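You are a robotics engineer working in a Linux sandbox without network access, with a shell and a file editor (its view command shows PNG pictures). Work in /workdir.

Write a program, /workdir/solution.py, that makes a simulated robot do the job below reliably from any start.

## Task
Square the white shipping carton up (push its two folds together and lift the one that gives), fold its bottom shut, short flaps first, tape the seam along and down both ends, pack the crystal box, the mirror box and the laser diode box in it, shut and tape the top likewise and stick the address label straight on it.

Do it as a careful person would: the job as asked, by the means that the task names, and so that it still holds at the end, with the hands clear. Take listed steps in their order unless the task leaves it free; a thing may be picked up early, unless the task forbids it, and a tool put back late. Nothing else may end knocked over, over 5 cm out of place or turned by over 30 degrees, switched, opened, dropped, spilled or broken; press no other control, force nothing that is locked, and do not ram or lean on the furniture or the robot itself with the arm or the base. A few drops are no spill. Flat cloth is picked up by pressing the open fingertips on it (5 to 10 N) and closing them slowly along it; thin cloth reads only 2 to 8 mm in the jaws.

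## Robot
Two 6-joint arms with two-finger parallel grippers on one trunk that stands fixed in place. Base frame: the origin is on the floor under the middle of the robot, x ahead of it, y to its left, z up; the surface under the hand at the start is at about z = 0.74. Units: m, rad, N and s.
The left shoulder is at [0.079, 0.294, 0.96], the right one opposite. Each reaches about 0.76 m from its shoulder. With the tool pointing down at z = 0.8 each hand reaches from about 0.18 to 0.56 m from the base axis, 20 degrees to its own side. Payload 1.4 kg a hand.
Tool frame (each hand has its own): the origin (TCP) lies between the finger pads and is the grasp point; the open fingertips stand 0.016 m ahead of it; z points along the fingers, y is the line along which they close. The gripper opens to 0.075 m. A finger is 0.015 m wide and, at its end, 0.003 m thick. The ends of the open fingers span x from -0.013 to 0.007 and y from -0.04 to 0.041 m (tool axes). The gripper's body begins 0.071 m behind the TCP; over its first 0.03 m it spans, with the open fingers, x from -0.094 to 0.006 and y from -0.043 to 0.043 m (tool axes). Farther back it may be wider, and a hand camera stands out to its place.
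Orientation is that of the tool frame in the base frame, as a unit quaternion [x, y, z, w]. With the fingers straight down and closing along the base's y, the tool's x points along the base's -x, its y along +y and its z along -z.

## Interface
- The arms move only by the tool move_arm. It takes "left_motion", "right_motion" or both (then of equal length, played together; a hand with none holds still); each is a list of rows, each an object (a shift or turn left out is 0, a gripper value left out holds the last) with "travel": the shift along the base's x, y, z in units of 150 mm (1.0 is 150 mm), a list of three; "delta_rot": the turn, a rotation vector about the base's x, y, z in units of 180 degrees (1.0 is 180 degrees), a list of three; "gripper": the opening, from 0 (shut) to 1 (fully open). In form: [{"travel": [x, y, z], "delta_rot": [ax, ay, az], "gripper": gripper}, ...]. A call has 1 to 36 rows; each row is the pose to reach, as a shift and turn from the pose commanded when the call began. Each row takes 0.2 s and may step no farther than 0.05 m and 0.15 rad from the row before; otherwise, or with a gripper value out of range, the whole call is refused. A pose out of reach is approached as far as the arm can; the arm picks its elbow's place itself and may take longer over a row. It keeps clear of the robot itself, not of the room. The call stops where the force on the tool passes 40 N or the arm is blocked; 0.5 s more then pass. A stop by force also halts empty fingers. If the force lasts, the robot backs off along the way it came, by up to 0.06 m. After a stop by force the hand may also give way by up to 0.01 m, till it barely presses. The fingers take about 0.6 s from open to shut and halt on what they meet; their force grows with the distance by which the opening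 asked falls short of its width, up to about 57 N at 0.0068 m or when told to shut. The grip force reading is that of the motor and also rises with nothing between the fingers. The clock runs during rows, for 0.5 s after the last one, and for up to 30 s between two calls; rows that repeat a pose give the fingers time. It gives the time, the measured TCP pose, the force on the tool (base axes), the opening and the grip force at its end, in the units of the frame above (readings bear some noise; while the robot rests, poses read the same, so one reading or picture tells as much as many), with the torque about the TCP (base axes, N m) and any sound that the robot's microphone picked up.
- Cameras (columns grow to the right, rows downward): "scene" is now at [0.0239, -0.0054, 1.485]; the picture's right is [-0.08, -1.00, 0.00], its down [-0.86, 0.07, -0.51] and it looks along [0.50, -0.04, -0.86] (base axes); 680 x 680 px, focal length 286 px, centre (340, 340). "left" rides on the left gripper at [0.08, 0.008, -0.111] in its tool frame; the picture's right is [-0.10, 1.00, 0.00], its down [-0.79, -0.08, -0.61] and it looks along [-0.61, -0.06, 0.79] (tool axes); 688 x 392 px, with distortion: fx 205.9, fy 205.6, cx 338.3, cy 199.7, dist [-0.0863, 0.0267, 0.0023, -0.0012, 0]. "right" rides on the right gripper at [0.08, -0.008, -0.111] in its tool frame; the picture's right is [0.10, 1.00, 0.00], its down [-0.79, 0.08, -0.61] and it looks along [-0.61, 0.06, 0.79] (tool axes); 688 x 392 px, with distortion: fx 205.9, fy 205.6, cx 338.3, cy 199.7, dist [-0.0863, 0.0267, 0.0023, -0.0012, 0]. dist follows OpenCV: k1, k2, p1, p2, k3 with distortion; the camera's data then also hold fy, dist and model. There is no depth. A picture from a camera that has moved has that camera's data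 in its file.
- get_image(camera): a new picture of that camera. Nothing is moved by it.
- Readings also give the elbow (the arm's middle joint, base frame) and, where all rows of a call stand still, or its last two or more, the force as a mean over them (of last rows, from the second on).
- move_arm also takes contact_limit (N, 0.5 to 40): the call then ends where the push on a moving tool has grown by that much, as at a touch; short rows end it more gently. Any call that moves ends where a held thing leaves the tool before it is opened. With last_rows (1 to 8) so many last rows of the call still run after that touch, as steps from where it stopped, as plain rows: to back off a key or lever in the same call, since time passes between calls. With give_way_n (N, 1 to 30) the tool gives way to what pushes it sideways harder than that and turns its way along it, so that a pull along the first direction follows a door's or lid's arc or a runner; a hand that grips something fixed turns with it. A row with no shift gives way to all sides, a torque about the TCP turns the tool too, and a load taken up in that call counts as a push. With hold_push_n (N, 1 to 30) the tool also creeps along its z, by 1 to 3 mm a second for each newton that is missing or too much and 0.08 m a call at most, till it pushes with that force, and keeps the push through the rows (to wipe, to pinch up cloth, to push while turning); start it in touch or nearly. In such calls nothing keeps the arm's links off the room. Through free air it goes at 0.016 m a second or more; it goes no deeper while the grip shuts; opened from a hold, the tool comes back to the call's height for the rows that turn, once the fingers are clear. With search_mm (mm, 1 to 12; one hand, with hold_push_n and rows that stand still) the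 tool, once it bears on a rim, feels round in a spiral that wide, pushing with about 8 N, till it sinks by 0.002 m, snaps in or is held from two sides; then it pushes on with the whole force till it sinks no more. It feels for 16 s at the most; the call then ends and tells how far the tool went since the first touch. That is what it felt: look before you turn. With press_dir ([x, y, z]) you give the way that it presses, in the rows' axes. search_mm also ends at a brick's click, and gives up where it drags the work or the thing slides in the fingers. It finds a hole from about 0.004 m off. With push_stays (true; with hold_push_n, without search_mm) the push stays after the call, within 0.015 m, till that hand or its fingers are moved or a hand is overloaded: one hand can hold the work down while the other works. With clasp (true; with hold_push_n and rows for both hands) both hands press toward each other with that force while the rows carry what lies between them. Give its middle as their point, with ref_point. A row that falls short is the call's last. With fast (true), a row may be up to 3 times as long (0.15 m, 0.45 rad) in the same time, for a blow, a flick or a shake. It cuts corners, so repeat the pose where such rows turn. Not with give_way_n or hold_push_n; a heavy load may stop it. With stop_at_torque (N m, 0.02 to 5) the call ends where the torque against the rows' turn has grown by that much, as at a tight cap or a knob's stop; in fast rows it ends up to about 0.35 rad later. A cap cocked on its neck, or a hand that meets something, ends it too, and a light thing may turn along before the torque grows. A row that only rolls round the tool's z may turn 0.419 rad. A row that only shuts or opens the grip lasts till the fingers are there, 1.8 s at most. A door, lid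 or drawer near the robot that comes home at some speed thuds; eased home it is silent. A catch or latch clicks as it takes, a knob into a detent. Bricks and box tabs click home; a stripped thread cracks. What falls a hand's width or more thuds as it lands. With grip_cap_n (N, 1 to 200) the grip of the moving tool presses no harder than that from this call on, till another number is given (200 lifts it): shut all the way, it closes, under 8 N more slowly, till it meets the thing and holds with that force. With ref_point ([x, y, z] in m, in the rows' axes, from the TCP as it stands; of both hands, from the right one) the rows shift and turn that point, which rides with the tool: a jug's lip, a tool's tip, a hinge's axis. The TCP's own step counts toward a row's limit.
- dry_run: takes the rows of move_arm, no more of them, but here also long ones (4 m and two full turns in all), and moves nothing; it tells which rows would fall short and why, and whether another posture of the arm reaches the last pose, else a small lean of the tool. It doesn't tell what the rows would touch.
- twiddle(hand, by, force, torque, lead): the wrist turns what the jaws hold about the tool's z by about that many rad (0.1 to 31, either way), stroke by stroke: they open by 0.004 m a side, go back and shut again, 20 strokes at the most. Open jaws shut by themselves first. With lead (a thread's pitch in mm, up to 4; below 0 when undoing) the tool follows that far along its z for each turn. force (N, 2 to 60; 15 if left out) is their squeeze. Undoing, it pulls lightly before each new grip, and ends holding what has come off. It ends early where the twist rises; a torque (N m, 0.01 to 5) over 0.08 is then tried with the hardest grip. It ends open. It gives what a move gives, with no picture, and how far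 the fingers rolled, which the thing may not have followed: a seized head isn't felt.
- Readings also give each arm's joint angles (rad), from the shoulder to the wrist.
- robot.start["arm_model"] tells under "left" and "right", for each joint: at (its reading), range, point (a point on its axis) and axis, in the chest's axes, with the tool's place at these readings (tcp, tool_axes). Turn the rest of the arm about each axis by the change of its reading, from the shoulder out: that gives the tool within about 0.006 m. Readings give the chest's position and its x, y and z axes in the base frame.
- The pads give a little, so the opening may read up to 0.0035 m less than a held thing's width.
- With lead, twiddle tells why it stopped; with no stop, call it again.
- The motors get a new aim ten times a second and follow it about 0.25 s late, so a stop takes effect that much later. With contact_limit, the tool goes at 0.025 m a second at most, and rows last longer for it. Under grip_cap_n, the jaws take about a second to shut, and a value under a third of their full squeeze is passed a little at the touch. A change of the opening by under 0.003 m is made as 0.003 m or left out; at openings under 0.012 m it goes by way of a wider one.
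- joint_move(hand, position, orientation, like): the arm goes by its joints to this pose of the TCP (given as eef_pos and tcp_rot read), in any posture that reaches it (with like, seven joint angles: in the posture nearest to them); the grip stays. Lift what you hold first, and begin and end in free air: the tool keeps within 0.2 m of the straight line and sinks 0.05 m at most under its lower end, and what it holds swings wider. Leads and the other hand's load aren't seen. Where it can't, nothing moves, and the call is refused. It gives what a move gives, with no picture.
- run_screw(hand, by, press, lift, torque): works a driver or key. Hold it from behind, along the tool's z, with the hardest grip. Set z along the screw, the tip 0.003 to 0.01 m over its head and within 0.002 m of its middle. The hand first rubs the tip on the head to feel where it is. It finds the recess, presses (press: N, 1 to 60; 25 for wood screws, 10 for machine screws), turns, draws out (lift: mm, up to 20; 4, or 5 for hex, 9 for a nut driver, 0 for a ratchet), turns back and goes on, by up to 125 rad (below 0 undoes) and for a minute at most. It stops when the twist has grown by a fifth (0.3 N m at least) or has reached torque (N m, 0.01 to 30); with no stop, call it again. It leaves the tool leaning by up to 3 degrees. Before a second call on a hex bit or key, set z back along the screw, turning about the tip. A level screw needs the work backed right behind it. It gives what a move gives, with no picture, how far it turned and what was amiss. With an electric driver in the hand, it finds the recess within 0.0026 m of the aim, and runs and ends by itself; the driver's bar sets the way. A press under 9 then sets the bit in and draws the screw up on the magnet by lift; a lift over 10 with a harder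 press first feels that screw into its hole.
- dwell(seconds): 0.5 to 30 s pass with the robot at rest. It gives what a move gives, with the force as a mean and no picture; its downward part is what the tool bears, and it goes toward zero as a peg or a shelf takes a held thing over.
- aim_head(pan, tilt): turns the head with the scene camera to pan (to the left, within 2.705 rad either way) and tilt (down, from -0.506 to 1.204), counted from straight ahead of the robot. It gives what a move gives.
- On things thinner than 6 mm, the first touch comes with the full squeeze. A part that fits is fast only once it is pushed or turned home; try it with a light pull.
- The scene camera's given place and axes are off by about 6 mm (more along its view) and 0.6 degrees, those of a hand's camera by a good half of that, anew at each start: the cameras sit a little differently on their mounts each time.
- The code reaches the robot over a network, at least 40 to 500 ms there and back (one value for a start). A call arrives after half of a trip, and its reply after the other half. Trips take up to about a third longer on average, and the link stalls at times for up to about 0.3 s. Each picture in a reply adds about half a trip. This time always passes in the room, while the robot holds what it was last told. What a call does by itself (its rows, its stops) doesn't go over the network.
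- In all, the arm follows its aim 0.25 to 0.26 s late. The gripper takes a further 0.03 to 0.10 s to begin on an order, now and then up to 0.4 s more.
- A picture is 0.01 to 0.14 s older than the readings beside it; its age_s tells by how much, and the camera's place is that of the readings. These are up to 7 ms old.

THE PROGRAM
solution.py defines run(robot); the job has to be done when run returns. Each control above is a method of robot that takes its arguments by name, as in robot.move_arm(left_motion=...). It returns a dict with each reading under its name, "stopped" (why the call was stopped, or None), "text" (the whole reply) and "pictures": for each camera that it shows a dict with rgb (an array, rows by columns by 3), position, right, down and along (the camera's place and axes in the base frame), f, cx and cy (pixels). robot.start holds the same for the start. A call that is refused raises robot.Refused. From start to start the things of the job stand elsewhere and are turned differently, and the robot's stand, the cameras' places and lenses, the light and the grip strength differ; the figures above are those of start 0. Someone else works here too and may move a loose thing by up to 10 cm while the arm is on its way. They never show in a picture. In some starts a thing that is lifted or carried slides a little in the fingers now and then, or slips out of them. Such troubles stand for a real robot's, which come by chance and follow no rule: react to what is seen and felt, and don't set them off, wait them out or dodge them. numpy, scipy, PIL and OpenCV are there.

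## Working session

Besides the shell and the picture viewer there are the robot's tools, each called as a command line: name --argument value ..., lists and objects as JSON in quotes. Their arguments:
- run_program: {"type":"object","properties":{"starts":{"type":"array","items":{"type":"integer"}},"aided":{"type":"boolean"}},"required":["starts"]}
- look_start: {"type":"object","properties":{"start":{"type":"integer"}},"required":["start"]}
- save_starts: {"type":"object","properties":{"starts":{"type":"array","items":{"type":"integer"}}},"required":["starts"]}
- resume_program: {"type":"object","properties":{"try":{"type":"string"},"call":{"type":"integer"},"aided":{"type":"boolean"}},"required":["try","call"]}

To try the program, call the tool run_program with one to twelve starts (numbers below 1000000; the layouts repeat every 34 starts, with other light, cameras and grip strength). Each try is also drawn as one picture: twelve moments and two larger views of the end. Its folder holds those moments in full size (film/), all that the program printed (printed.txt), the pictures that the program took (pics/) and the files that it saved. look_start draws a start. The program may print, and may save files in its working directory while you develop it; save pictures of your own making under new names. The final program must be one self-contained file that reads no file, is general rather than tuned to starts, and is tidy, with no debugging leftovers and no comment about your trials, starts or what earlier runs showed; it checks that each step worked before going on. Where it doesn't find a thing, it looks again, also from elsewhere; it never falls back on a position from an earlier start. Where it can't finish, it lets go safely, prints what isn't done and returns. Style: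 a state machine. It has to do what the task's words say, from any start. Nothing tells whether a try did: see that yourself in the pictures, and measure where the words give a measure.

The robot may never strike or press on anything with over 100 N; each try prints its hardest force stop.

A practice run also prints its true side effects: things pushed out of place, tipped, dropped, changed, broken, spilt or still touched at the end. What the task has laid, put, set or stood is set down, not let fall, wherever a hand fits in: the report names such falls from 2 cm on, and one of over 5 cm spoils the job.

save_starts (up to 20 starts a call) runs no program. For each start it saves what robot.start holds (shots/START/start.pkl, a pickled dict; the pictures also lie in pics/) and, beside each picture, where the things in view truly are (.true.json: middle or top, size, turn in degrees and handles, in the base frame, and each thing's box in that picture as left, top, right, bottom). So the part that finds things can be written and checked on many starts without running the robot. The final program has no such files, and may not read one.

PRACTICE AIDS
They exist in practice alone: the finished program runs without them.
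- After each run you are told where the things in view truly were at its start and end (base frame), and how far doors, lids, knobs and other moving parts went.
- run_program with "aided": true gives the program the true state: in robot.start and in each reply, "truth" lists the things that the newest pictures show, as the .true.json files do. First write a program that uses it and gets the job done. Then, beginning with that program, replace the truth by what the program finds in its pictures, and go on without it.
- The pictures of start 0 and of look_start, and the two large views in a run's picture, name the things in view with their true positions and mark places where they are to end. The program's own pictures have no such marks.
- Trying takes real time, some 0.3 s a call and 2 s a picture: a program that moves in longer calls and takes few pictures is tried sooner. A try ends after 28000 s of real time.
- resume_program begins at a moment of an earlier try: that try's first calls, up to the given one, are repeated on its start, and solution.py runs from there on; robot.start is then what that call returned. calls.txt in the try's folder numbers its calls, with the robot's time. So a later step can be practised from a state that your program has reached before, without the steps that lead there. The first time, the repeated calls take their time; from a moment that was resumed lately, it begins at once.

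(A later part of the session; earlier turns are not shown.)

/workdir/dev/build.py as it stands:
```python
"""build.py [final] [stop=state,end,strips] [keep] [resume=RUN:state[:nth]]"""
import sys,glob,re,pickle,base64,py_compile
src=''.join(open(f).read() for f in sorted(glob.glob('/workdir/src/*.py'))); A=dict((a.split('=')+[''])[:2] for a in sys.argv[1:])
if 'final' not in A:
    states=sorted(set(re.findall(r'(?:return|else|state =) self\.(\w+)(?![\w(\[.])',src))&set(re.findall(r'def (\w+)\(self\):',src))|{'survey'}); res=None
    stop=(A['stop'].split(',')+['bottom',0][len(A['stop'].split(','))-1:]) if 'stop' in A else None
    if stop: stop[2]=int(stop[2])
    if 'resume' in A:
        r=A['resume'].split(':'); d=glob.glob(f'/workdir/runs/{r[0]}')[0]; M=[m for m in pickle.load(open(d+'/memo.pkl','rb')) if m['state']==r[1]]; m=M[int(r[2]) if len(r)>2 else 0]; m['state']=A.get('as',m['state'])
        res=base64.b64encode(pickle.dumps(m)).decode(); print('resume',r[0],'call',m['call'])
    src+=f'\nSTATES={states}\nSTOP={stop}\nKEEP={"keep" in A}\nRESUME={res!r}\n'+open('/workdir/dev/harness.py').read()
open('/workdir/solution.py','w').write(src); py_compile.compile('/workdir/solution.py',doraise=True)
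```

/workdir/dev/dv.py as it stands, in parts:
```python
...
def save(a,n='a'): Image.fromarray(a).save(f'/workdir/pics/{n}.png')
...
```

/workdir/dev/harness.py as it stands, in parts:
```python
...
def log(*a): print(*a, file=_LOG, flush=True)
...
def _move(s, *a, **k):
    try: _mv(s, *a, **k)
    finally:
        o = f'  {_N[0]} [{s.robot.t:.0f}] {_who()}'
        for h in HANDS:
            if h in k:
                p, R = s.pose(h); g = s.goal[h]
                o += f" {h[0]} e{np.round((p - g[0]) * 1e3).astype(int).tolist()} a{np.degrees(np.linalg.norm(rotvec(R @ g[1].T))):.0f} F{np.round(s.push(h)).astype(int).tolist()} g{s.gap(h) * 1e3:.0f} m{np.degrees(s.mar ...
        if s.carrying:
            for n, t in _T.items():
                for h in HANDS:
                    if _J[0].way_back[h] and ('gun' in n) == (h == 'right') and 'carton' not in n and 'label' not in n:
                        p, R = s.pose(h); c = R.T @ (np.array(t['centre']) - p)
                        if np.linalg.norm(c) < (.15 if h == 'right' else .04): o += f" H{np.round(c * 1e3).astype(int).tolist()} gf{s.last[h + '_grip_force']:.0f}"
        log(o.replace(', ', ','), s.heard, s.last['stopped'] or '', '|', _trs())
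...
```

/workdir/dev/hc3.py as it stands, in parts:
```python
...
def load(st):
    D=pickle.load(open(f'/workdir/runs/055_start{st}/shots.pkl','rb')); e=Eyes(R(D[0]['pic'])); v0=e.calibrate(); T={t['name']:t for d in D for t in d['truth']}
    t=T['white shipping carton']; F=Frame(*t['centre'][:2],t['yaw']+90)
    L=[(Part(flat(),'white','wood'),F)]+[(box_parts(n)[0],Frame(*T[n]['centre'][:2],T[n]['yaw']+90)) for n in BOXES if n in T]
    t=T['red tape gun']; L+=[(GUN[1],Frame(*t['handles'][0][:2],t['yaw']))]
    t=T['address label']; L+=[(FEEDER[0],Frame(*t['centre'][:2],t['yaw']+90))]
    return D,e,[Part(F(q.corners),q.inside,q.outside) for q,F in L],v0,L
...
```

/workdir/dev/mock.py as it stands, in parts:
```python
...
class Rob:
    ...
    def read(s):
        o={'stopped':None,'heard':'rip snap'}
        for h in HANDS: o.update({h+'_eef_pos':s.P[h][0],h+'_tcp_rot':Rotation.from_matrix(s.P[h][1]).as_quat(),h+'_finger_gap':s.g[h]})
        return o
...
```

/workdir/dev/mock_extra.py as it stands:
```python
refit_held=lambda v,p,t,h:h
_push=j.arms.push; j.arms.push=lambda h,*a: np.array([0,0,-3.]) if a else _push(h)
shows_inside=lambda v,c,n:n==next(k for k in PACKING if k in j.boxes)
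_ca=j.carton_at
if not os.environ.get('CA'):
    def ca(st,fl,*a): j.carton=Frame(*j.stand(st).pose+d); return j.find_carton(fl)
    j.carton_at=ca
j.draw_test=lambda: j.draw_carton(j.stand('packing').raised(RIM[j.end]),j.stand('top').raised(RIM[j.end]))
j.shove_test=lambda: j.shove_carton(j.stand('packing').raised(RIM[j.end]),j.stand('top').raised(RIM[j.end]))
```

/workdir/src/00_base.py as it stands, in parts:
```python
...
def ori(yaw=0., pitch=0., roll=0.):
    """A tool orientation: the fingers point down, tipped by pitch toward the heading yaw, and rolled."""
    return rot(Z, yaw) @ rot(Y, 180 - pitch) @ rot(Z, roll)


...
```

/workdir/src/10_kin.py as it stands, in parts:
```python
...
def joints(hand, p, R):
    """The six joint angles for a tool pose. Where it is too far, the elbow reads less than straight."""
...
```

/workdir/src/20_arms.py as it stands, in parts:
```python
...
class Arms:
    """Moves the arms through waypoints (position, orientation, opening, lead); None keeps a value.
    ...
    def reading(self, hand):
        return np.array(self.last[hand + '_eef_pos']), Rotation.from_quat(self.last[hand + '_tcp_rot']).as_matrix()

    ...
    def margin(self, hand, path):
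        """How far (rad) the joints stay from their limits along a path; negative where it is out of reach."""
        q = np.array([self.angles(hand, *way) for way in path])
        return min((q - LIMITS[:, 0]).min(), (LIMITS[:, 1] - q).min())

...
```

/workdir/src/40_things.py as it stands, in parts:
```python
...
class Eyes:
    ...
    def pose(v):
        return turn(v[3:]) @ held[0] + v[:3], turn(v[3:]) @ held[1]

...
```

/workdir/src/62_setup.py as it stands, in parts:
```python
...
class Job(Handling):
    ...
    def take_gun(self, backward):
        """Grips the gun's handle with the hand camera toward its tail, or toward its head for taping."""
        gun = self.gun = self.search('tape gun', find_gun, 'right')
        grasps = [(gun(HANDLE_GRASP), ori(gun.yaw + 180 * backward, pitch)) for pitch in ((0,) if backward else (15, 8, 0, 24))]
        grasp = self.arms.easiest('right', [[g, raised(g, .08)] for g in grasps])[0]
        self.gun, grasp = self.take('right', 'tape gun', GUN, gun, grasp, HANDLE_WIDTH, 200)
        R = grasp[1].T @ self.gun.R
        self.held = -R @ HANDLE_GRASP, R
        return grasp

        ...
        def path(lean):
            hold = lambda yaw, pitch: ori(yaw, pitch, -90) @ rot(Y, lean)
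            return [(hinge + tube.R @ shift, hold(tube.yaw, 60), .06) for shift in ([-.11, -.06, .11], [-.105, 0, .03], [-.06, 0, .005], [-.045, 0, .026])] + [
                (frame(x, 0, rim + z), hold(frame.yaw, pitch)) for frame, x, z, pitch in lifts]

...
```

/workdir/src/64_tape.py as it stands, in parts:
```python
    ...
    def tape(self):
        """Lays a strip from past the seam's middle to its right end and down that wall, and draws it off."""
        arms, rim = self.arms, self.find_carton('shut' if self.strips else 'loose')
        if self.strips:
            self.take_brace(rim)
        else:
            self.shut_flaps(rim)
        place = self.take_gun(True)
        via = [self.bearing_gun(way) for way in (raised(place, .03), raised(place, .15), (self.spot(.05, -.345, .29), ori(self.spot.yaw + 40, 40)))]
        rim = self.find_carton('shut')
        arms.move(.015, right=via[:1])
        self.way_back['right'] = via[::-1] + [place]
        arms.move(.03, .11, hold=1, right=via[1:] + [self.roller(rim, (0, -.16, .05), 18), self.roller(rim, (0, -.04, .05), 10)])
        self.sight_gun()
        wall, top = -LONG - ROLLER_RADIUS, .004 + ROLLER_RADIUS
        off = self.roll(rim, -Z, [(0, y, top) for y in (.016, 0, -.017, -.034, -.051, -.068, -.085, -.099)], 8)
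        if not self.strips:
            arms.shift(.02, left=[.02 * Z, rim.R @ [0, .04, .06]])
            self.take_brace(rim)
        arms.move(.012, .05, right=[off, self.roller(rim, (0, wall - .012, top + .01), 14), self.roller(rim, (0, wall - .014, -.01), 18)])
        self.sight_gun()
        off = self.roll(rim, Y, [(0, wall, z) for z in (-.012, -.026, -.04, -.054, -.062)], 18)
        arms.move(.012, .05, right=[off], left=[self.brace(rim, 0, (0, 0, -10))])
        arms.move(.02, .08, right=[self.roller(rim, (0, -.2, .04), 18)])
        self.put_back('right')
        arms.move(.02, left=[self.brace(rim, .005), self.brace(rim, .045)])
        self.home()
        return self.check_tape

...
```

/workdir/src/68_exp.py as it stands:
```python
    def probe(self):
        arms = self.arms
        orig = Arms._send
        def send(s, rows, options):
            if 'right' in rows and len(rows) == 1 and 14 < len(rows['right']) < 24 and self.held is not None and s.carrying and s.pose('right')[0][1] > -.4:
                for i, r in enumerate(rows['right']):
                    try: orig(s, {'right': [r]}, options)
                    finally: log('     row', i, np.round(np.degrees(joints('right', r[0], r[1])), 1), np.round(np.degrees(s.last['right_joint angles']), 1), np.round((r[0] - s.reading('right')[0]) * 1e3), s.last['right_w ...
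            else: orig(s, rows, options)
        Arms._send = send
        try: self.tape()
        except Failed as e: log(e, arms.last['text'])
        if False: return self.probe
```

```bash
cd /workdir; grep -A45 "roll \[  0. -99" runs/099*/log.txt | cut -c1-230
```

```text
    roll [  0. -99.   7.] 5.5 [0. 2. 0.] 9.0 [  2. -10.  -8.] 
  218 [406] tape:1377<probe:1561 l e[2,0,-4] a1 F[0,1,1] g40 m35 H[78,-13,0] gf54   | C[0.339, -0.078, 0.866] y-91 t90 w88 bab=90 leb=90 rib=90 frb=90
  219 [409] take_brace:1305<tape:1378 l e[1,-1,2] a1 F[0,0,-1] g60 m30 H[78,-13,0] gf54   | C[0.339, -0.078, 0.866] y-91 t90 w88 bab=90 leb=90 rib=90 frb=90
  220 [411] take_brace:1306<tape:1378 l e[2,9,-6] a3 F[0,-2,-8] g60 m42 H[78,-12,0] gf54   | C[0.339, -0.078, 0.866] y-91 t90 w88 bab=90 leb=90 rib=90 frb=90
     row 0 [ 14.  -43.7 141.3 -11.1 -13.1   6.1] [ 14.1 -44.5   0.  140.6 -14.9 102.6  10.1] [  2.  -5. -27.] [0.1, 1.2, 0.3] [-0.1001, -0.34, 1.1479]
     row 1 [ 13.9 -43.8 140.5 -12.1 -13.1   6.5] [ 14.1 -44.4   0.  140.2 -14.4 103.   10.1] [  2.  -4. -16.] [-0.2, 1.0, 0.0] [-0.1001, -0.34, 1.1479]
     row 2 [ 13.9 -43.9 139.8 -13.1 -13.    6.9] [ 14.3 -44.4   0.  139.8 -13.8 103.1   9.9] [ 2. -4. -6.] [0.7, -1.2, 2.6] [-0.1, -0.3409, 1.1492]
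     row 3 [ 13.8 -44.  139.  -14.1 -13.    7.3] [ 14.5 -44.1   0.  139.3 -13.4 103.5   9.8] [ 1. -4.  4.] [-0.5, -0.9, -3.4] [-0.0979, -0.3411, 1.15]
     row 4 [ 13.8 -44.  138.3 -15.1 -13.    7.7] [ 14.3 -44.1   0.  139.2 -13.5 103.4   9.6] [ 0. -3. 14.] [-0.8, -0.6, -3.8] [-0.0989, -0.34, 1.1499]
     row 5 [ 13.7 -44.1 137.5 -16.  -13.    8.1] [ 14.6 -43.9   0.  138.8 -12.9 103.7   9.4] [-1. -4. 25.] [0.1, -1.9, -6.2] [-0.0981, -0.3407, 1.1501]
     row 6 [ 13.7 -44.2 136.7 -17.  -12.9   8.5] [ 14.6 -43.6   0.  138.2 -12.4 103.7   9. ] [-3. -4. 35.] [-1.5, -0.9, -7.6] [-0.097, -0.3409, 1.1509]
     row 7 [ 13.7 -44.2 136.  -18.  -12.9   8.9] [ 14.  -43.6   0.  137.7 -11.8 103.    9. ] [-5. -3. 44.] [0.0, 1.0, -5.8] [-0.097, -0.3389, 1.1508]
     row 8 [ 13.6 -44.3 135.2 -19.  -12.9   9.3] [ 14.1 -43.3   0.  137.3 -10.2 103.5  10. ] [-7. -3. 60.] [1.4, -0.7, -0.1] [-0.096, -0.3391, 1.152]
  229 [419] tape:1379<probe:1561 r e[0,0,0] a0 F[0,0,0] g22 m38 H[80,-15,-3] gf54  stopped in row 1 (right hand): the arm was blocked; the commanded pose is now the measured one | C[0.339, -0.078, 0.866] y-91 t90 w88 bab=90 leb=90
!! tape Failed('the arm was stopped (stopped in row 1 (right hand): the arm was blocked; the commanded pose is now the measured one)')
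the arm was stopped (stopped in row 1 (right hand): the arm was blocked; the commanded pose is now the measured one) time_s: 419.2
left_eef_pos: [0.4137, 0.0263, 0.9201]
left_tcp_rot: [0.035, 0.948, -0.315, 0.011]
left_wrist_force: [-0.1, -0.2, 0.7]
left_moment: [-0.07, 0.02, 0.03]
left_finger_gap: 0.06
left_grip_force: 0.1
left_joint angles: [0.419, 0.59, 0.0, 1.433, 0.822, 0.993, 0.433]
left_elbow: [0.2129, 0.2318, 1.1789]
right_eef_pos: [0.3857, -0.2504, 1.1779]
right_tcp_rot: [0.064, 0.665, 0.077, 0.74]
right_wrist_force: [1.4, -0.7, -0.1]
right_moment: [0.13, 0.1, -0.02]
right_finger_gap: 0.0217
right_grip_force: 53.6
right_joint angles: [0.246, -0.756, 0.0, 2.396, -0.178, 1.806, 0.175]
right_elbow: [-0.096, -0.3391, 1.152]
right joints allow a turn about the tool's z of: [1.745, -2.094]
chest position: [-0.0, -0.0001, 0.9598]
chest axes: [[1.0, 0.0, 0.0], [0.0, 1.0, 0.0], [0.0, 0.0, 1.0]]
head pan, tilt: [-0.201, 1.1]
stops so far: 1
stopped in row 1 (right hand): the arm was blocked; the commanded pose is now the measured one
END C[0.339, -0.078, 0.866] y-91 t90 w88 bab=90 leb=90 rib=90 frb=90 {'left': [0.4, 1.1, -1.4, 2.2, 1.6, -2.0, 0.5, -5.1, -3.5], 'right': [-0.2, -0.8, 1.4, 4.7, 1.2, -1.3, 27.3, -0.4, -8.2]}
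```

```bash
cd /workdir; for r in 093_start0 093_start11 094_start4 094_start18 096_start7 096_start31 096_start9; do echo $r; grep -A1 -h "take_brace.*<tape" runs/$r/log.txt | grep " tape:" | grep " r e" | sed -E 's/.*(r e.*) g22.*gf[0-9]+(.*)\|.*/\1 \2/' | cut -c1-60 | tr '\n' ';'; echo; done; grep -n "blocked" -r runs/*/log.txt | grep -v '!!' | sed -E 's/log.txt:[0-9]+: +[0-9]+ \[[0-9]+\]//; s/\|.*//; s/; the commanded.*//' | cut -c1-200 | head -30; sed -n 222,226p runs/096_start9/calls.txt | cut -c1-300
```

```text
093_start0
r e[1,-1,3] a1 F[-2,0,3]    ;r e[1,1,5] a1 F[-1,0,3]    ;
093_start11
r e[1,1,4] a1 F[-1,0,3]    ;r e[0,2,2] a1 F[0,0,3]    ;
094_start4
r e[0,1,3] a1 F[1,0,3]    ;r e[0,3,3] a1 F[2,0,3]  rip  ;r e[1,2,5] a1 F[0,0,3]  rip  ;
094_start18
r e[1,1,5] a1 F[0,0,3]    ;r e[1,2,4] a1 F[-2,0,3]    ;
096_start7
r e[0,1,5] a1 F[0,0,3]    ;r e[0,0,4] a1 F[0,0,3]    ;
096_start31
r e[0,0,4] a1 F[0,0,3]    ;r e[0,1,5] a1 F[2,0,3]    ;
096_start9
r e[0,0,0] a0 F[0,0,0]   stopped in row 19 (right hand): the;r e[0,0,0] a0 F[0,0,0]  snap stopped in row 19 (right hand):;r e[0,0,0] a0 F[0,0,0]  rip, snap stopped in row 19 (right h;r e[0,1,4] a1 F[2,0,3]    ;
runs/057_start0/ tuck_long_flaps:1033 l e[0,0,0] a0 F[0,0,0] g0 m37  stopped in row 5 (left hand): the arm was blocked (forearm on something outside)
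runs/057_start0/ tuck_long_flaps:1033 l e[0,0,0] a0 F[0,0,0] g0 m36  stopped in row 4 (left hand): the arm was blocked (forearm on something outside)
runs/064_start0/ square_up:965 l e[0,0,0] a0 F[0,0,0] g0 m45 r e[0,0,0] a0 F[0,0,0] g75 m36  stopped in row 2 (right hand): the arm was blocked
runs/084_start20/ pack:1409 l e[0,0,0] a0 F[0,0,0] g40 m27 H[29,-2,-7] gf11  stopped in row 4 (left hand): the arm was blocked (hand on something outside)
runs/084_start20/ pack:1409 l e[0,0,0] a0 F[0,0,0] g40 m25 H[30,-2,-7] gf10  stopped in row 4 (left hand): the arm was blocked (hand on something outside)
runs/084_start20/ pack:1409 l e[0,0,0] a0 F[0,0,0] g40 m25 H[30,-3,-7] gf10  stopped in row 4 (left hand): the arm was blocked (hand on something outside)
runs/094_start21/ draw_carton:1114<carton_at:1102 l e[0,0,0] a0 F[0,0,0] g60 m9 r e[0,0,0] a0 F[0,0,0] g60 m8  stopped in row 27 (left hand): the arm was blocked (arm near the other arm)
runs/094_start21/ draw_carton:1114<carton_at:1102 l e[0,0,0] a0 F[0,0,0] g60 m8 r e[0,0,0] a0 F[0,0,0] g60 m6  stopped in row 27 (left hand): the arm was blocked (arm near the other arm)
runs/094_start9/ fold_long_flaps:1267 l e[0,0,0] a0 F[0,0,0] g0 m54  stopped in row 5 (right hand): the arm was blocked (hand on something outside)
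runs/094_start9/ fold_long_flaps:1263 l e[0,0,0] a0 F[0,0,0] g0 m9 r e[0,0,0] a0 F[0,0,0] g0 m3  stopped in row 2 (left hand): the arm was blocked (arm near the other arm)
runs/096_start9/ tape:1382 r e[0,0,0] a0 F[0,0,0] g22 m29 H[80,-14,-3] gf54  stopped in row 19 (right hand): the arm was blocked
runs/096_start9/ tape:1382 r e[0,0,0] a0 F[0,0,0] g22 m30 H[81,-15,-5] gf54 snap stopped in row 19 (right hand): the arm was blocked
runs/096_start9/ tape:1382 r e[0,0,0] a0 F[0,0,0] g22 m27 H[81,-14,-4] gf54 rip, snap stopped in row 19 (right hand): the arm was blocked
runs/096_start9/ roll:1352<tape:1384 l e[0,0,0] a0 F[0,0,0] g60 m43 r e[0,0,0] a0 F[0,0,0] g22 m16 H[81,-17,-1] gf54 snap stopped in row 2 (right hand): the arm was blocked
runs/099_start9/ tape:1379<probe:1561 r e[0,0,0] a0 F[0,0,0] g22 m38 H[80,-15,-3] gf54  stopped in row 1 (right hand): the arm was blocked
runs/099_start9/log.txt:60:the arm was stopped (stopped in row 1 (right hand): the arm was blocked
runs/099_start9/log.txt:82:stopped in row 1 (right hand): the arm was blocked
222 418.0 s move_arm
223 420.0 s move_arm
224 426.6 s move_arm
225 428.6 s move_arm
226 430.0 s move_arm
```

```bash
cd /workdir; rm src/68_exp.py; for r in 093_start0 093_start11 094_start4 094_start18 096_start7 096_start31 096_start9; do echo $r; grep -h "held (\|roll \[  0. -99\|roll \[   0. -1[0-9][0-9].  -62\|taped" runs/$r/log.txt | sed -E 's/array//g; s/ +/ /g; s/roll \[[^]]*\] 5.5 \[[^]]*\]//; s/held//; s/\.,/,/g; s/\.\]/]/g; s/, /,/g; s/\[ /[/g; s/[()]//g; s/(\.[0-9][0-9])[0-9]+/\1/g' | awk '{printf "%s |", $0} /taped/{print ""}'; done
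```

```text
093_start0
  [-7,1,20],[0.5,-1.6,0.3] |  8.0 [0. -8. -5] rip |  [-7,2,22],[-0.8,0.2,0.5] |  13.0 [-13. -1. -16]  | taped 1.0 1.0 |
  [-7,1,19],[0.5,-1.4,0.3] |  7.0 [0. -7. -5] rip |  [-7,2,22],[-1.1,0.6,0.5] |  14.0 [-13. -2. -18]  | taped 1.0 1.0 |
  [-8,3,19],[-1. ,-0.3,0.2] |  9.0 [-1. -8. -6] rip |  [-9,2,19],[-2.2,-0. ,0.4] |  14.0 [-11. -2. -16] rip | taped 1.0 1.0 |
  [-8,2,21],[-1.1,-0.2,0.1] |  10.0 [-1. -8. -6] rip |  [-8,3,20],[-1. ,-0.1,0.6] |  20.0 [-13. -3. -17]  | taped 1.0 1.0 |
093_start11
  [1,2,21],[-1.1,0.7,0.3] |  11.0 [0. -9. -5] rip |  [-2,1,22],[-0.5,0.2,0.6] |  20.0 [-13. -3. -18]  | taped 1.0 1.0 |
  [-1,1,20],[-0.8,1. ,-0. ] |  10.0 [1. -8. -4]  |  [-2,2,20],[-0.7,1. ,0.7] |  20.0 [-13. -4. -18]  | taped 1.0 1.0 |
  [-0,2,22],[-0.6,0.7,0.4] |  12.0 [-2. -7. -5] rip |  [-8,2,22],[0.3,0.3,0.4] |  18.0 [-11. -3. -17] rip | taped 1.0 1.0 |
  [-0,2,22],[-0.5,0.6,0.3] |  12.0 [-2. -8. -5] rip |  [-8,1,23],[0.3,0.3,0.5] |  14.0 [-13. -2. -18] rip | taped 1.0 1.0 |
094_start4
  [-0,2,24],[-1. ,0.2,0.5] |  11.0 [1. -10. -5] rip |  [-0,3,25],[-1. ,0.5,1.2] |  21.0 [-12. -3. -17]  | taped 1.0 1.0 |
  [2,2,23],[-1.2,0.6,0.8] |  11.0 [0. -10. -6] rip |  [2,3,24],[-1.1,0.9,1.2] |  21.0 [-12. -5. -18]  | taped 1.0 1.0 |
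  [-3,4,24],[-2.6,1.5,0.8] |  7.0 [-1. -11. -5]  |  [-4,5,25],[-4.8,1.8,1. ] |  14.0 [-12. -4. -17]  | taped 1.0 0.5 |
  [1,3,25],[-0.9,0.5,0.7] |  13.0 [-0. -10. -6]  |  [-5,4,25],[-3. ,1.8,1. ] |  16.0 [-11. -2. -17] rip | taped 1.0 1.0 |
  [-4,3,24],[-1.9,1.5,0.8] |  6.0 [0. -8. -4] rip |  [-4,5,25],[-3.8,1.5,1.1] |  15.0 [-13. -4. -17] rip | taped 1.0 1.0 |
094_start18
  [-2,2,20],[-1.1,0.8,0.3] |  7.0 [-1. -9. -5] rip |  [0,3,23],[-1.1,1.1,0.2] |  16.0 [-14. -2. -18]  | taped 1.0 1.0 |
  [-4,2,19],[-1.6,1.6,0.4] |  2.0 [0. -7. -2] rip |  [-5,3,22],[-2.8,1.9,-0.1] |  13.0 [-14. -1. -15]  | taped 1.0 1.0 |
  [-2,3,22],[-1.4,0.5,0. ] |  8.0 [-3. -10. -8] rip |  [1,3,27],[-0.8,1.2,0.1] |  16.0 [-13. -2. -15]  | taped 1.0 1.0 |
  [-5,2,23],[-1.9,1.7,0.2] |  4.0 [2. -6. -0] rip |  [-5,4,24],[-3.9,2.1,-0. ] |  14.0 [-14. -3. -18]  | taped 1.0 0.5 |
  [-5,2,21],[-1.9,2. ,-0.3] |  4.0 [-3. -9. -6] rip |  [-6,3,20],[-2.4,0.7,0.1] |  15.0 [-14. -2. -17] rip | taped 1.0 1.0 |
096_start7
  [2,3,22],[-1.4,0.7,-0.1] |  17.0 [-1. -8. -7] rip |  [-7,2,19],[-1.3,0.2,0.5] |  19.0 [-11. -4. -17]  | taped 1.0 1.0 |
  [1,1,19],[0.1,-0.9,0.2] |  16.0 [0. -7. -5] rip |  [-6,1,19],[-0.5,0.1,0.3] |  22.0 [-12. -1. -16]  | taped 1.0 1.0 |
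  [-5,3,21],[-2.1,1.4,-0.2] |  10.0 [-1. -7. -6]  |  [-6,3,20],[-2.5,0.5,0.3] |  19.0 [-12. -2. -17] rip | taped 1.0 1.0 |
  [-5,2,19],[-0.7,0.1,0.1] |  11.0 [-1. -8. -7]  |  [-5,1,18],[-1.3,-0.1,0.3] |  20.0 [-12. -1. -16] rip | taped 1.0 1.0 |
096_start31
  [-7,0,17],[1.6,-2. ,1. ] |  9.0 [-1. -7. -6] rip |  [-7,0,24],[3.1,0.7,0.5] |  12.0 [-13. -1. -19]  | taped 1.0 1.0 |
  [-7,0,19],[1.2,-2.2,1.3] |  9.0 [-1. -5. -5] rip |  [-7,0,26],[3.3,0.3,0.7] |  14.0 [-15. -0. -20]  | taped 1.0 1.0 |
  [-7,2,23],[-1. ,-0.4,0.5] |  12.0 [-0. -4. -5] rip |  [-8,3,26],[-2.6,0.9,0.3] |  13.0 [-13. -1. -17]  | taped 1.0 1.0 |
  [-7,1,19],[0.5,-2. ,1. ] |  11.0 [-2. -5. -6] rip |  [-7,-1,25],[3.7,0.8,0.5] | taped 1.0 0.5 |
  [-9,1,20],[0.8,-1.6,0.6] |  11.0 [-1. -7. -6] rip |  [-9,3,25],[-0.9,0.8,0.4] |  14.0 [-12. -1. -17] rip | taped 1.0 1.0 |
096_start9
  [2,0,34],[3.4,1.3,-0. ] |  19.0 [1. -8. -8] rip | taped 1.0 0.0 |
  [1,0,31],[3.2,0.8,-0. ] |  19.0 [3. -7. -6] rip | taped 1.0 0.0 |
  [-7,1,30],[2.5,1.7,-0.2] |  10.0 [5. -10. -5]  | taped 1.0 0.0 |
  [-6,4,29],[-3.6,2.2,-0.3] |  11.0 [1. -8. -6] rip |  [-6,4,28],[-3.4,1.1,0.4] | taped 1.0 1.0 |
```

```bash
cd /workdir; python3 - <<'E'
s=open('dev/harness.py').read()
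s=s.replace("""m{np.degrees(s.margin(h, [g])):.0f}\"
""","""m{np.degrees(s.margin(h, [g])):.0f}\"
                lag = (s.aim[h][0] - s.reading(h)[0]) * 1e3
                if np.linalg.norm(lag) > 45: o += f' LAG{np.linalg.norm(lag):.0f}'
""")
open('dev/harness.py','w').write(s)
E
cat > src/68_exp.py <<'E'
    def probe(self):
        arms = self.arms
        orig = Arms._send
        def send(s, rows, options):
            if 'right' in rows and len(rows) == 1 and 14 < len(rows['right']) < 24 and self.held is not None and s.carrying and s.pose('right')[0][1] > -.4:
                R = rows['right']
                for i, rs in [(13, R[:14])] + [(i, [R[i]]) for i in range(14, len(R))]:
                    r = rs[-1]
                    try: orig(s, {'right': rs}, options)
                    finally: log('     row', i, len(R), np.round(np.degrees(joints('right', r[0], r[1])), 1), np.round(np.degrees(joints('right', *s.reading('right'))), 1), np.round((r[0] - s.reading('right')[0]) * 1e3), s.last['right_wrist_force'])
            else: orig(s, rows, options)
        Arms._send = send
        try: self.tape()
        except Failed as e: log(e)
        if False: return self.probe
E
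python3 dev/build.py resume=096_start9:tape as=probe
```

```text
resume 096_start9 call 186
```

resume_program --try "096_start9" --call 186 --aided true

```text
start 9: the program ran to its end; ended at 415 s after 35 calls; force stops 0; side effects: pk gun is still touched; picture: runs/100_start9/film.png
truly, at the start (base frame, m): white shipping carton middle [0.322, 0.006, 0.742], turned -84.0 degrees; crystal box middle [0.35, 0.255, 0.757], turned -124.0 degrees; white shipping carton inside top [0.277, 0.002, 0.818], turned -84.0 degrees; mirror box middle [0.541, 0.343, 0.757], turned -179.0 degrees; laser diode box middle [0.259, 0.192, 0.755], turned 9.0 degrees; address label middle [0.448, 0.225, 0.815], turned -89.0 degrees; white shipping carton left bottom flap middle [0.234, 0.033, 0.748], turned to 0.0 degrees (shut 90.0, open 0.0); white shipping carton left wall middle [0.318, 0.041, 0.748], turned to 2.0 degrees (shut 90.0, open 0.0); white shipping carton front bottom flap middle [0.233, -0.002, 0.742], turned to 0.0 degrees (shut 90.0, open 0.0); white shipping carton left top flap middle [0.403, 0.049, 0.748], turned to 0.0 degrees (shut 90.0, open 0.0); white shipping carton front top flap middle [0.41, 0.015, 0.742], turned to 0.0 degrees (shut 90.0, open 0.0); white shipping carton back wall middle [0.336, -0.143, 0.751], turned to 178.0 degrees (shut 90.0, open 0.0); white shipping carton back bottom flap middle [0.248, -0.152, 0.751], turned to 0.0 degrees (shut 90.0, open 0.0); white shipping carton back top flap middle [0.425, -0.134, 0.751], turned to 0.0 degrees (shut 90.0, open 0.0); label feeder middle [0.474, 0.225, 0.777], turned -89.0 degrees; leaflet middle [0.702, -0.011, 0.873], turned -98.0 degrees
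truly, at the end (base frame, m): white shipping carton middle [0.341, -0.078, 0.866], turned -92.0 degrees; crystal box middle [0.35, 0.255, 0.757], turned -124.0 degrees; white shipping carton inside top [0.418, -0.08, 0.911], turned -92.0 degrees; mirror box middle [0.541, 0.343, 0.757], turned -179.0 degrees; laser diode box middle [0.259, 0.192, 0.755], turned 9.0 degrees; address label middle [0.448, 0.225, 0.815], turned -89.0 degrees; white shipping carton left bottom flap middle [0.419, -0.008, 0.913], turned to 90.0 degrees (shut 90.0, open 0.0); white shipping carton left wall middle [0.421, 0.03, 0.866], turned to 88.4 degrees (shut 90.0, open 0.0); white shipping carton front bottom flap middle [0.379, -0.079, 0.917], turned to 90.3 degrees (shut 90.0, open 0.0); red tape gun middle [0.397, -0.295, 1.04], turned 104.0 degrees; white shipping carton back bottom flap middle [0.456, -0.085, 0.917], turned to 90.3 degrees (shut 90.0, open 0.0); white shipping carton left top flap middle [0.421, 0.03, 0.782], turned to -0.0 degrees (shut 90.0, open 0.0); white shipping carton back wall middle [0.494, -0.086, 0.866], turned to 91.6 degrees (shut 90.0, open 0.0); white shipping carton right bottom flap middle [0.416, -0.155, 0.913], turned to 90.0 degrees (shut 90.0, open 0.0); white shipping carton front top flap middle [0.341, -0.078, 0.778], turned to 0.2 degrees (shut 90.0, open 0.0); white shipping carton right wall middle [0.415, -0.193, 0.866], turned to 88.4 degrees (shut 90.0, open 0.0)
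truly, parts that move: white shipping carton left bottom flap turns from 90 (shut) to 0 (open) degrees: 0 at the start, 0 to 90 on the way, 90 at the end; white shipping carton left wall turns from 90 (shut) to 0 (open) degrees: 2 at the start, 2 to 88.5 on the way, 88.4 at the end; white shipping carton front bottom flap turns from 90 (shut) to 0 (open) degrees: 0 at the start, 0 to 90.3 on the way, 90.3 at the end; white shipping carton left top flap turns from 90 (shut) to 0 (open) degrees: 0 at the start, 0 to 0 on the way, -0 at the end; white shipping carton front top flap turns from 90 (shut) to 0 (open) degrees: 0 at the start, -2.3 to 0.6 on the way, 0.2 at the end; white shipping carton back wall turns from 90 (shut) to 0 (open) degrees: 178 at the start, 91.5 to 178 on the way, 91.6 at the end; white shipping carton back bottom flap turns from 90 (shut) to 0 (open) degrees: 0 at the start, 0 to 90.3 on the way, 90.3 at the end; white shipping carton back top flap turns from 90 (shut) to 0 (open) degrees: 0 at the start, 0 to 3.4 on the way, 1.2 at the end
The job is at its end.
```

```bash
cd /workdir; grep "LAG" runs/100*/log.txt | sed 's/|.*//' | cut -c1-130 | head; grep -A35 "roll \[  0. -99" runs/100*/log.txt | sed 's/|.*//'| cut -c1-200
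```

```text
  191 [360] shut_flaps:1319<tape:1366 l e[-3,10,-4] a3 F[0,-2,-10] g40 m45 LAG53   
    roll [  0. -99.   7.] 5.5 [-0.  1.  0.] 9.0 [  1. -10.  -8.] rip
  218 [406] tape:1377<probe:1563 l e[2,0,-3] a1 F[0,1,1] g40 m34 H[78,-12,-1] gf54   
  219 [409] take_brace:1305<tape:1378 l e[1,-1,4] a1 F[0,0,-1] g60 m29 H[78,-12,-1] gf54   
  220 [411] take_brace:1306<tape:1378 l e[3,9,-6] a3 F[0,-2,-8] g60 m41 H[78,-12,-1] gf54   
     row 13 19 [ -5.6 -45.8 135.8 -17.9   5.4  16.8] [ -5.6 -44.1 137.9  -5.4   5.4  16. ] [-9.  1. 80.] [0.4, 0.2, -3.3]
  221 [415] tape:1379<probe:1563 r e[0,0,0] a0 F[0,0,0] g22 m37 H[81,-14,-3] gf54  stopped in row 14 (right hand): the arm was blocked; the commanded pose is now the measured one 
!! tape Failed('the arm was stopped (stopped in row 14 (right hand): the arm was blocked; the commanded pose is now the measured one)')
the arm was stopped (stopped in row 14 (right hand): the arm was blocked; the commanded pose is now the measured one)
END C[0.341, -0.078, 0.866] y-92 t90 w88 bab=90 leb=90 rib=90 frb=90 {'left': [0.4, 1.1, -1.4, 2.2, 1.6, -2.0, 0.5, -5.1, -3.5], 'right': [-0.2, -0.8, 1.4, 4.7, 1.2, -1.3, 27.3, -0.4, -8.2]}
```

```bash
cd /workdir; rm src/68_exp.py; cat dev/mock.py; sed -i 's/np.linalg.norm(lag) > 45/np.linalg.norm(lag) > 33/' dev/harness.py
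```

```text
"""kinematic check of states: mock.py state[,state..] [end] [dx dy dyaw]"""
import glob,sys
exec(''.join(open(f).read() for f in sorted(glob.glob('/workdir/src/[0-9]*.py'))))
def hand_points(g):
    P=[]
    for z in np.linspace(.016,-.071,9):
        t=np.interp(-z,[-.016,.02,.055,.071],[.003,.0095,.027,.027]); f=np.interp(-z,[-.016,.02,.071],[-.01,-.042,-.094])
        P+=[[x,s*(g/2+y),z] for x in np.linspace(f,.006,5) for s in (1,-1) for y in (0,t)]
    P+=[[x,y,z] for x in np.linspace(-.094,.006,6) for y in np.linspace(-.043,.043,5) for z in (-.071,-.1)]
    P+=[[-.044+.043*cos(a),.043*sin(a),z] for a in range(0,360,30) for z in np.arange(-.2,-.1,.02)]
    P+=[[x,y,z] for x in np.linspace(0,.095,6) for y in (-.02,.02) for z in (-.1,-.13)]
    return np.array(P)
def arm_points(h,p,R,g):
    q=joints(h,p,R); A=turn(q[0]*Z); fore=q[1]+q[2]-ELBOW_SET; el=shoulder(h)+A@[.02+UPPER_ARM*np.sin(q[1]),0,UPPER_ARM*np.cos(q[1])]; w=el+A@[FOREARM*np.sin(fore),0,FOREARM*np.cos(fore)]; c=p-R@WRIST_TO_TCP
    B=[a+t*(b-a)+.035*d for a,b in ((el,w),(w,c)) for t in np.linspace(0,1,6) for d in np.r_[np.eye(3),-np.eye(3)]]
    if h=='right' and g==0 and HELD[0]: B=np.r_[B,p+(j.held[0]+GP@j.held[1].T)@R.T]
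    return np.r_[p+hand_points(g)@R.T,B]
HELD=[0]; GP=np.r_[disc(.13,.029,.0525,(.005,.053)),disc(.2345,-.0325,.0125,(.005,.053)),block((-.058,.07),.011,(.013,.041))]
log=lambda *a:None
_tg,_lg=Job.take_gun,Job.let_go
def tg(s,*a): HELD[0]=0; o=_tg(s,*a); HELD[0]=1; return o
def lg(s,*a): HELD[0]=0; _lg(s,*a)
Job.take_gun,Job.let_go=tg,lg
def dist(P,f,c):
    L=f.local(P); d=np.maximum(c.min(0)-L,L-c.max(0)); return np.where(d.max(1)>0,np.linalg.norm(np.maximum(d,0),axis=1),d.max(1))
class Rob:
    Refused=KeyError
    def __init__(s):
        s.P={h:HOME[h] for h in HANDS}; s.g={h:OPEN for h in HANDS}; s.start=s.read(); s.rows=[]
    def read(s):
        o={'stopped':None,'heard':'rip snap'}
        for h in HANDS: o.update({h+'_eef_pos':s.P[h][0],h+'_tcp_rot':Rotation.from_matrix(s.P[h][1]).as_quat(),h+'_finger_gap':s.g[h]})
        return o
    def dwell(s,**k): return s.read()
    def move_arm(s,**k):
        P0=dict(s.P)
        for i in range(max(len(k.get(h+'_motion',[])) for h in HANDS)):
            for h in HANDS:
                if h+'_motion' in k:
                    r=k[h+'_motion'][i]; s.P[h]=(P0[h][0]+.15*np.array(r['travel']),turn(np.pi*np.array(r['delta_rot']))@P0[h][1]); s.g[h]=r.get('gripper',s.g[h]/OPEN)*OPEN
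            s.rows.append((dict(s.P),dict(s.g)))
        return s.read()
A=sys.argv; R_=Rob(); j=Job(R_); j.end=A[2] if len(A)>2 else 'bottom'; d=[float(v) for v in A[3:6]] or [0,0,0]
here=Frame(j.spot.p[0]+d[0],j.spot.p[1]+d[1],d[2]); j.carton=here; j.label=Frame(.45,.225,1); j.gun=j.gun_home=Frame(.4,-.46,-110)
j.boxes={n:Frame(.3+.1*i,.3,0) for i,n in enumerate(BOXES)}
import os
if os.environ.get('SET'): exec(os.environ['SET'])
if not os.environ.get('LEAD'): sag_=sag; pushing=lambda h,w,*a:w
SOL={}; OUT=[]; JN={}
def tube(): SOL['c']=(here,lying_parts(j.end=='top')[0].corners); return here,88.
def carton(flaps,**k):
    here=j.carton; SOL['c']=(here,block(WIDE,LONG,(0,RIM[j.end]+{'up':FLAP,'long ones up':FLAP,'loose':.05,'shut':.004}[flaps]))); return here.raised(RIM[j.end])
j.holds=lambda h:j.way_back[h] is not None; j.arms.miss=lambda *a:0; j.find_tube=tube; j.find_carton=carton; j.check_hold=lambda *a:None
j.search=lambda what,*a:{'flat carton':Frame(*here(0,-FLAT_SHIFT)[:2],here.yaw),'tape gun':j.gun,'address label':j.label}.get(what) or j.boxes[what]
j.eyes.look=lambda *a:None; refine=lambda v,p,f,*a:f
for f in glob.glob('/workdir/dev/mock_extra.py'): exec(open(f).read())
_mv=Arms.move
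def mv(s,*a,**k):
    R_.rows=[]; _mv(s,*a,**k); f=sys._getframe(1)
    while not isinstance(f.f_locals.get('self'),Handling): f=f.f_back
    w=f'{f.f_code.co_name}:{f.f_lineno}'; o={}
    for h in HANDS:
        if h in k:
            pts=[arm_points(h,*P[h],g[h]) for P,g in R_.rows]; m=[s.margin(h,[P[h]]) for P,g in R_.rows[::2]]+[s.margin(h,[s.goal[h]])]
            c=[dist(x,*SOL['c']).min() for x in pts] if SOL else [1]
            Q=np.array([s.angles(h,*P[h]) for P,g in R_.rows]+[s.angles(h,*s.goal[h])]); D=np.r_[(Q-LIMITS[:,0]).min(0),(LIMITS[:,1]-Q).min(0)]; JN[w,h]=min(JN.get((w,h),(9,'')),(D.min(),['sw','li','el','pi','ya','ro'][D.argmin()%6]+'-+'[D.argmin()//6]))
            o[h]=[np.degrees(min(m)),1e3*min(c),1e3*c[-1],1e3*min(x[:,2].min() for x in pts)-740,1e3*min(dist(x,j.label,F.corners).min() for x in pts for F in FEEDER)]
    P,g=R_.rows[-1]; a,b=(arm_points(h,*P[h],g[h])[::2] for h in HANDS); hh=np.linalg.norm(a[:,None]-b,axis=2).min()*1e3
    if OUT and OUT[-1][0]==w:
        for h in o: OUT[-1][1][h]=np.minimum(OUT[-1][1].get(h,o[h]),o[h])
        OUT[-1][2]=min(hh,OUT[-1][2])
    else: OUT.append([w,o,hh])
Arms.move=mv
for st in A[1].split(','): getattr(j,st)()
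print('margin, carton(min,end), table, feeder')
import os
for w,o,hh in OUT:
  if os.environ.get('ALL') or hh<40 or any(v[0]<12 or min(v[3:])<15 for v in o.values()): print(w,*[h[0]+str([int(min(x,99)) for x in v]).replace(' ','')+(JN[w,h][1] if v[0]<12 else '') for h,v in o.items()],f'hh{hh:.0f}' if hh<40 else '')
```

```bash
cd /workdir; python3 - <<'E'
import sys; sys.path.insert(0,'dev'); from ed import *
sub("for pitch in ((0,) if backward else (15, 8, 0, 24))]","for pitch in ((-20,) if backward else (15, 8, 0, 24))]")
sub("(self.spot(.05, -.345, .29), ori(self.spot.yaw + 40, 40)))]","(self.spot(.05, -.345, .29), ori(self.spot.yaw + 40, 20)))]")
E
cat dev/mock_extra.py; ALL=1 python3 dev/mock.py tape bottom .005 .015 0; for r in 094_start4 094_start18; do grep -B4 "taped 1.0 0.5" runs/$r/log.txt | cut -c1-100; done; ls runs/094_start4/pics | tail -30 | tr '\n' ' '
```

```text
refit_held=lambda v,p,t,h:h
_push=j.arms.push; j.arms.push=lambda h,*a: np.array([0,0,-3.]) if a else _push(h)
shows_inside=lambda v,c,n:n==next(k for k in PACKING if k in j.boxes)
_ca=j.carton_at
if not os.environ.get('CA'):
    def ca(st,fl,*a): j.carton=Frame(*j.stand(st).pose+d); return j.find_carton(fl)
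    j.carton_at=ca
j.draw_test=lambda: j.draw_carton(j.stand('packing').raised(RIM[j.end]),j.stand('top').raised(RIM[j.end]))
j.shove_test=lambda: j.shove_carton(j.stand('packing').raised(RIM[j.end]),j.stand('top').raised(RIM[j.end]))
margin, carton(min,end), table, feeder
shut_flaps:1315 l[11,42,47,99,99]pi+ r[8,44,47,99,99]pi+ 
shut_flaps:1316 l[43,7,7,99,99] r[14,7,7,99,99] 
bend:1226 l[47,-40,-40,99,99] r[21,-48,-48,99,99] 
shut_flaps:1319 l[48,-40,-39,99,99] 
shut_flaps:1320 r[1,-33,37,99,99]pi+ 
home:800 r[2,51,99,99,99]pi+ 
take:822 r[13,99,99,99,99] 
take:823 r[31,99,99,91,99] 
take:828 r[37,99,99,6,99] 
take:829 r[37,99,99,6,99] 
tape:1370 r[37,99,99,20,99] 
tape:1372 r[1,33,33,58,99]pi+ 
roll:1349 r[58,12,12,99,99] hh40
tape:1377 l[38,17,58,99,99] 
take_brace:1305 l[31,41,44,99,99] 
take_brace:1306 l[33,0,0,99,99] 
tape:1379 r[53,13,14,99,99] 
roll:1349 l[42,0,0,99,99] r[41,12,12,99,99] 
tape:1382 l[42,0,0,99,99] r[41,22,32,99,99] 
tape:1383 r[46,39,83,99,99] 
put_back:859 r[1,90,99,34,99]pi+ 
put_back:860 r[37,99,99,4,99] 
let_go:841 r[37,99,99,6,99] 
let_go:842 r[33,99,99,26,99] 
tape:1385 l[31,4,44,99,99] 
home:800 l[10,51,99,99,99]pi+ r[12,99,99,99,99] 
== check_tape top call 592 t 1179 | C[0.341, -0.134, 0.792] y90 t90 w90 bat=90 let=90 rit=90 frt=90
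  ? find_carton 0.103 loose False ('(0.419,-0.132,0.2)', 90.0) T(0.265,-0.134,180.0)
  595 [1184] check_tape:1387 r e[0,-1,2] a1 F[0,0,-1] g75 m30   | C[0.341, -0.134, 0.792] y90 t90 w9
  597 [1188] home:800<check_tape:1389 r e[1,2,-3] a0 F[0,0,2] g75 m12   | C[0.341, -0.134, 0.792] y9
    taped 1.0 0.5
== check_tape top call 634 t 1254 | C[0.518, -0.145, 0.792] y-96 t90 w90 bat=90 let=90 rit=90 frt=90
  ? find_carton 0.103 loose False ('(0.442,-0.135,-6.2)', 90.0) T(0.594,-0.153,-6.0)
  637 [1259] check_tape:1387 r e[2,-2,1] a1 F[0,0,0] g75 m38   | C[0.518, -0.145, 0.792] y-96 t90 w9
  639 [1263] home:800<check_tape:1389 r e[0,2,-4] a1 F[0,0,3] g75 m13   | C[0.518, -0.145, 0.792] y-
    taped 1.0 0.5
739_right.json 739_right.png 758_scene.json 758_scene.png 759_scene.json 759_scene.png 761_right.json 761_right.png 763_scene.json 763_scene.png 764_scene.json 764_scene.png 767_right.json 767_right.png 776_scene.json 776_scene.png 777_scene.json 777_scene.png 778_scene.json 778_scene.png 779_scene.json 779_scene.png 788_left.json 788_left.png 789_scene.json 789_scene.png 810_scene.json 810_scene.png 811_scene.json 811_scene.png 
```

```bash
cd /workdir; python3 - <<'E'
from PIL import Image
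import glob
fs=['runs/094_start4/pics/596_right.png','runs/094_start18/pics/638_right.png']
fs=[ (glob.glob(f) or glob.glob(f[:-11]+'?_right.png'))[-1] for f in fs]+['runs/094_start4/pics/767_right.png']
print(fs)
I=[Image.open(f).crop((150,0,540,300)) for f in fs]
o=Image.new('RGB',(390*3,300))
for i,m in enumerate(I): o.paste(m,(390*i,0))
o.save('/tmp/a.png')
E
```

```text
['runs/094_start4/pics/594_right.png', 'runs/094_start18/pics/637_right.png', 'runs/094_start4/pics/767_right.png']
```

View /tmp/a.png

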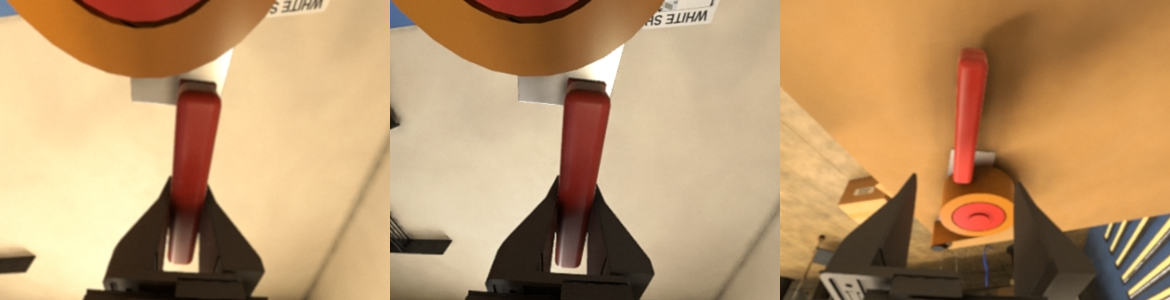

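```bash
cd /workdir; python3 - <<'E'
from PIL import Image
import glob,json
L=[]
for r in ('094_start4','094_start18'):
    fs=sorted(glob.glob(f'runs/{r}/pics/*_right.json'))
    c=[f for f in fs if (lambda d:d['position'][2]<1.0 and d['along'][1]>.5 and -.5<d['position'][1]<-.3 and d['position'][0]>.3)(json.load(open(f)))]
    print(c); L+=c[-3:]
o=Image.new('RGB',(390*3,600))
for i,f in enumerate(L): o.paste(Image.open(f[:-4]+'png').crop((150,0,540,300)),(390*(i%3),300*(i//3)))
o.save('/tmp/a.png')
E
```

```text
['runs/094_start4/pics/028_right.json', 'runs/094_start4/pics/030_right.json', 'runs/094_start4/pics/635_right.json', 'runs/094_start4/pics/695_right.json', 'runs/094_start4/pics/761_right.json']
['runs/094_start18/pics/028_right.json', 'runs/094_start18/pics/030_right.json', 'runs/094_start18/pics/609_right.json', 'runs/094_start18/pics/675_right.json', 'runs/094_start18/pics/728_right.json']
```

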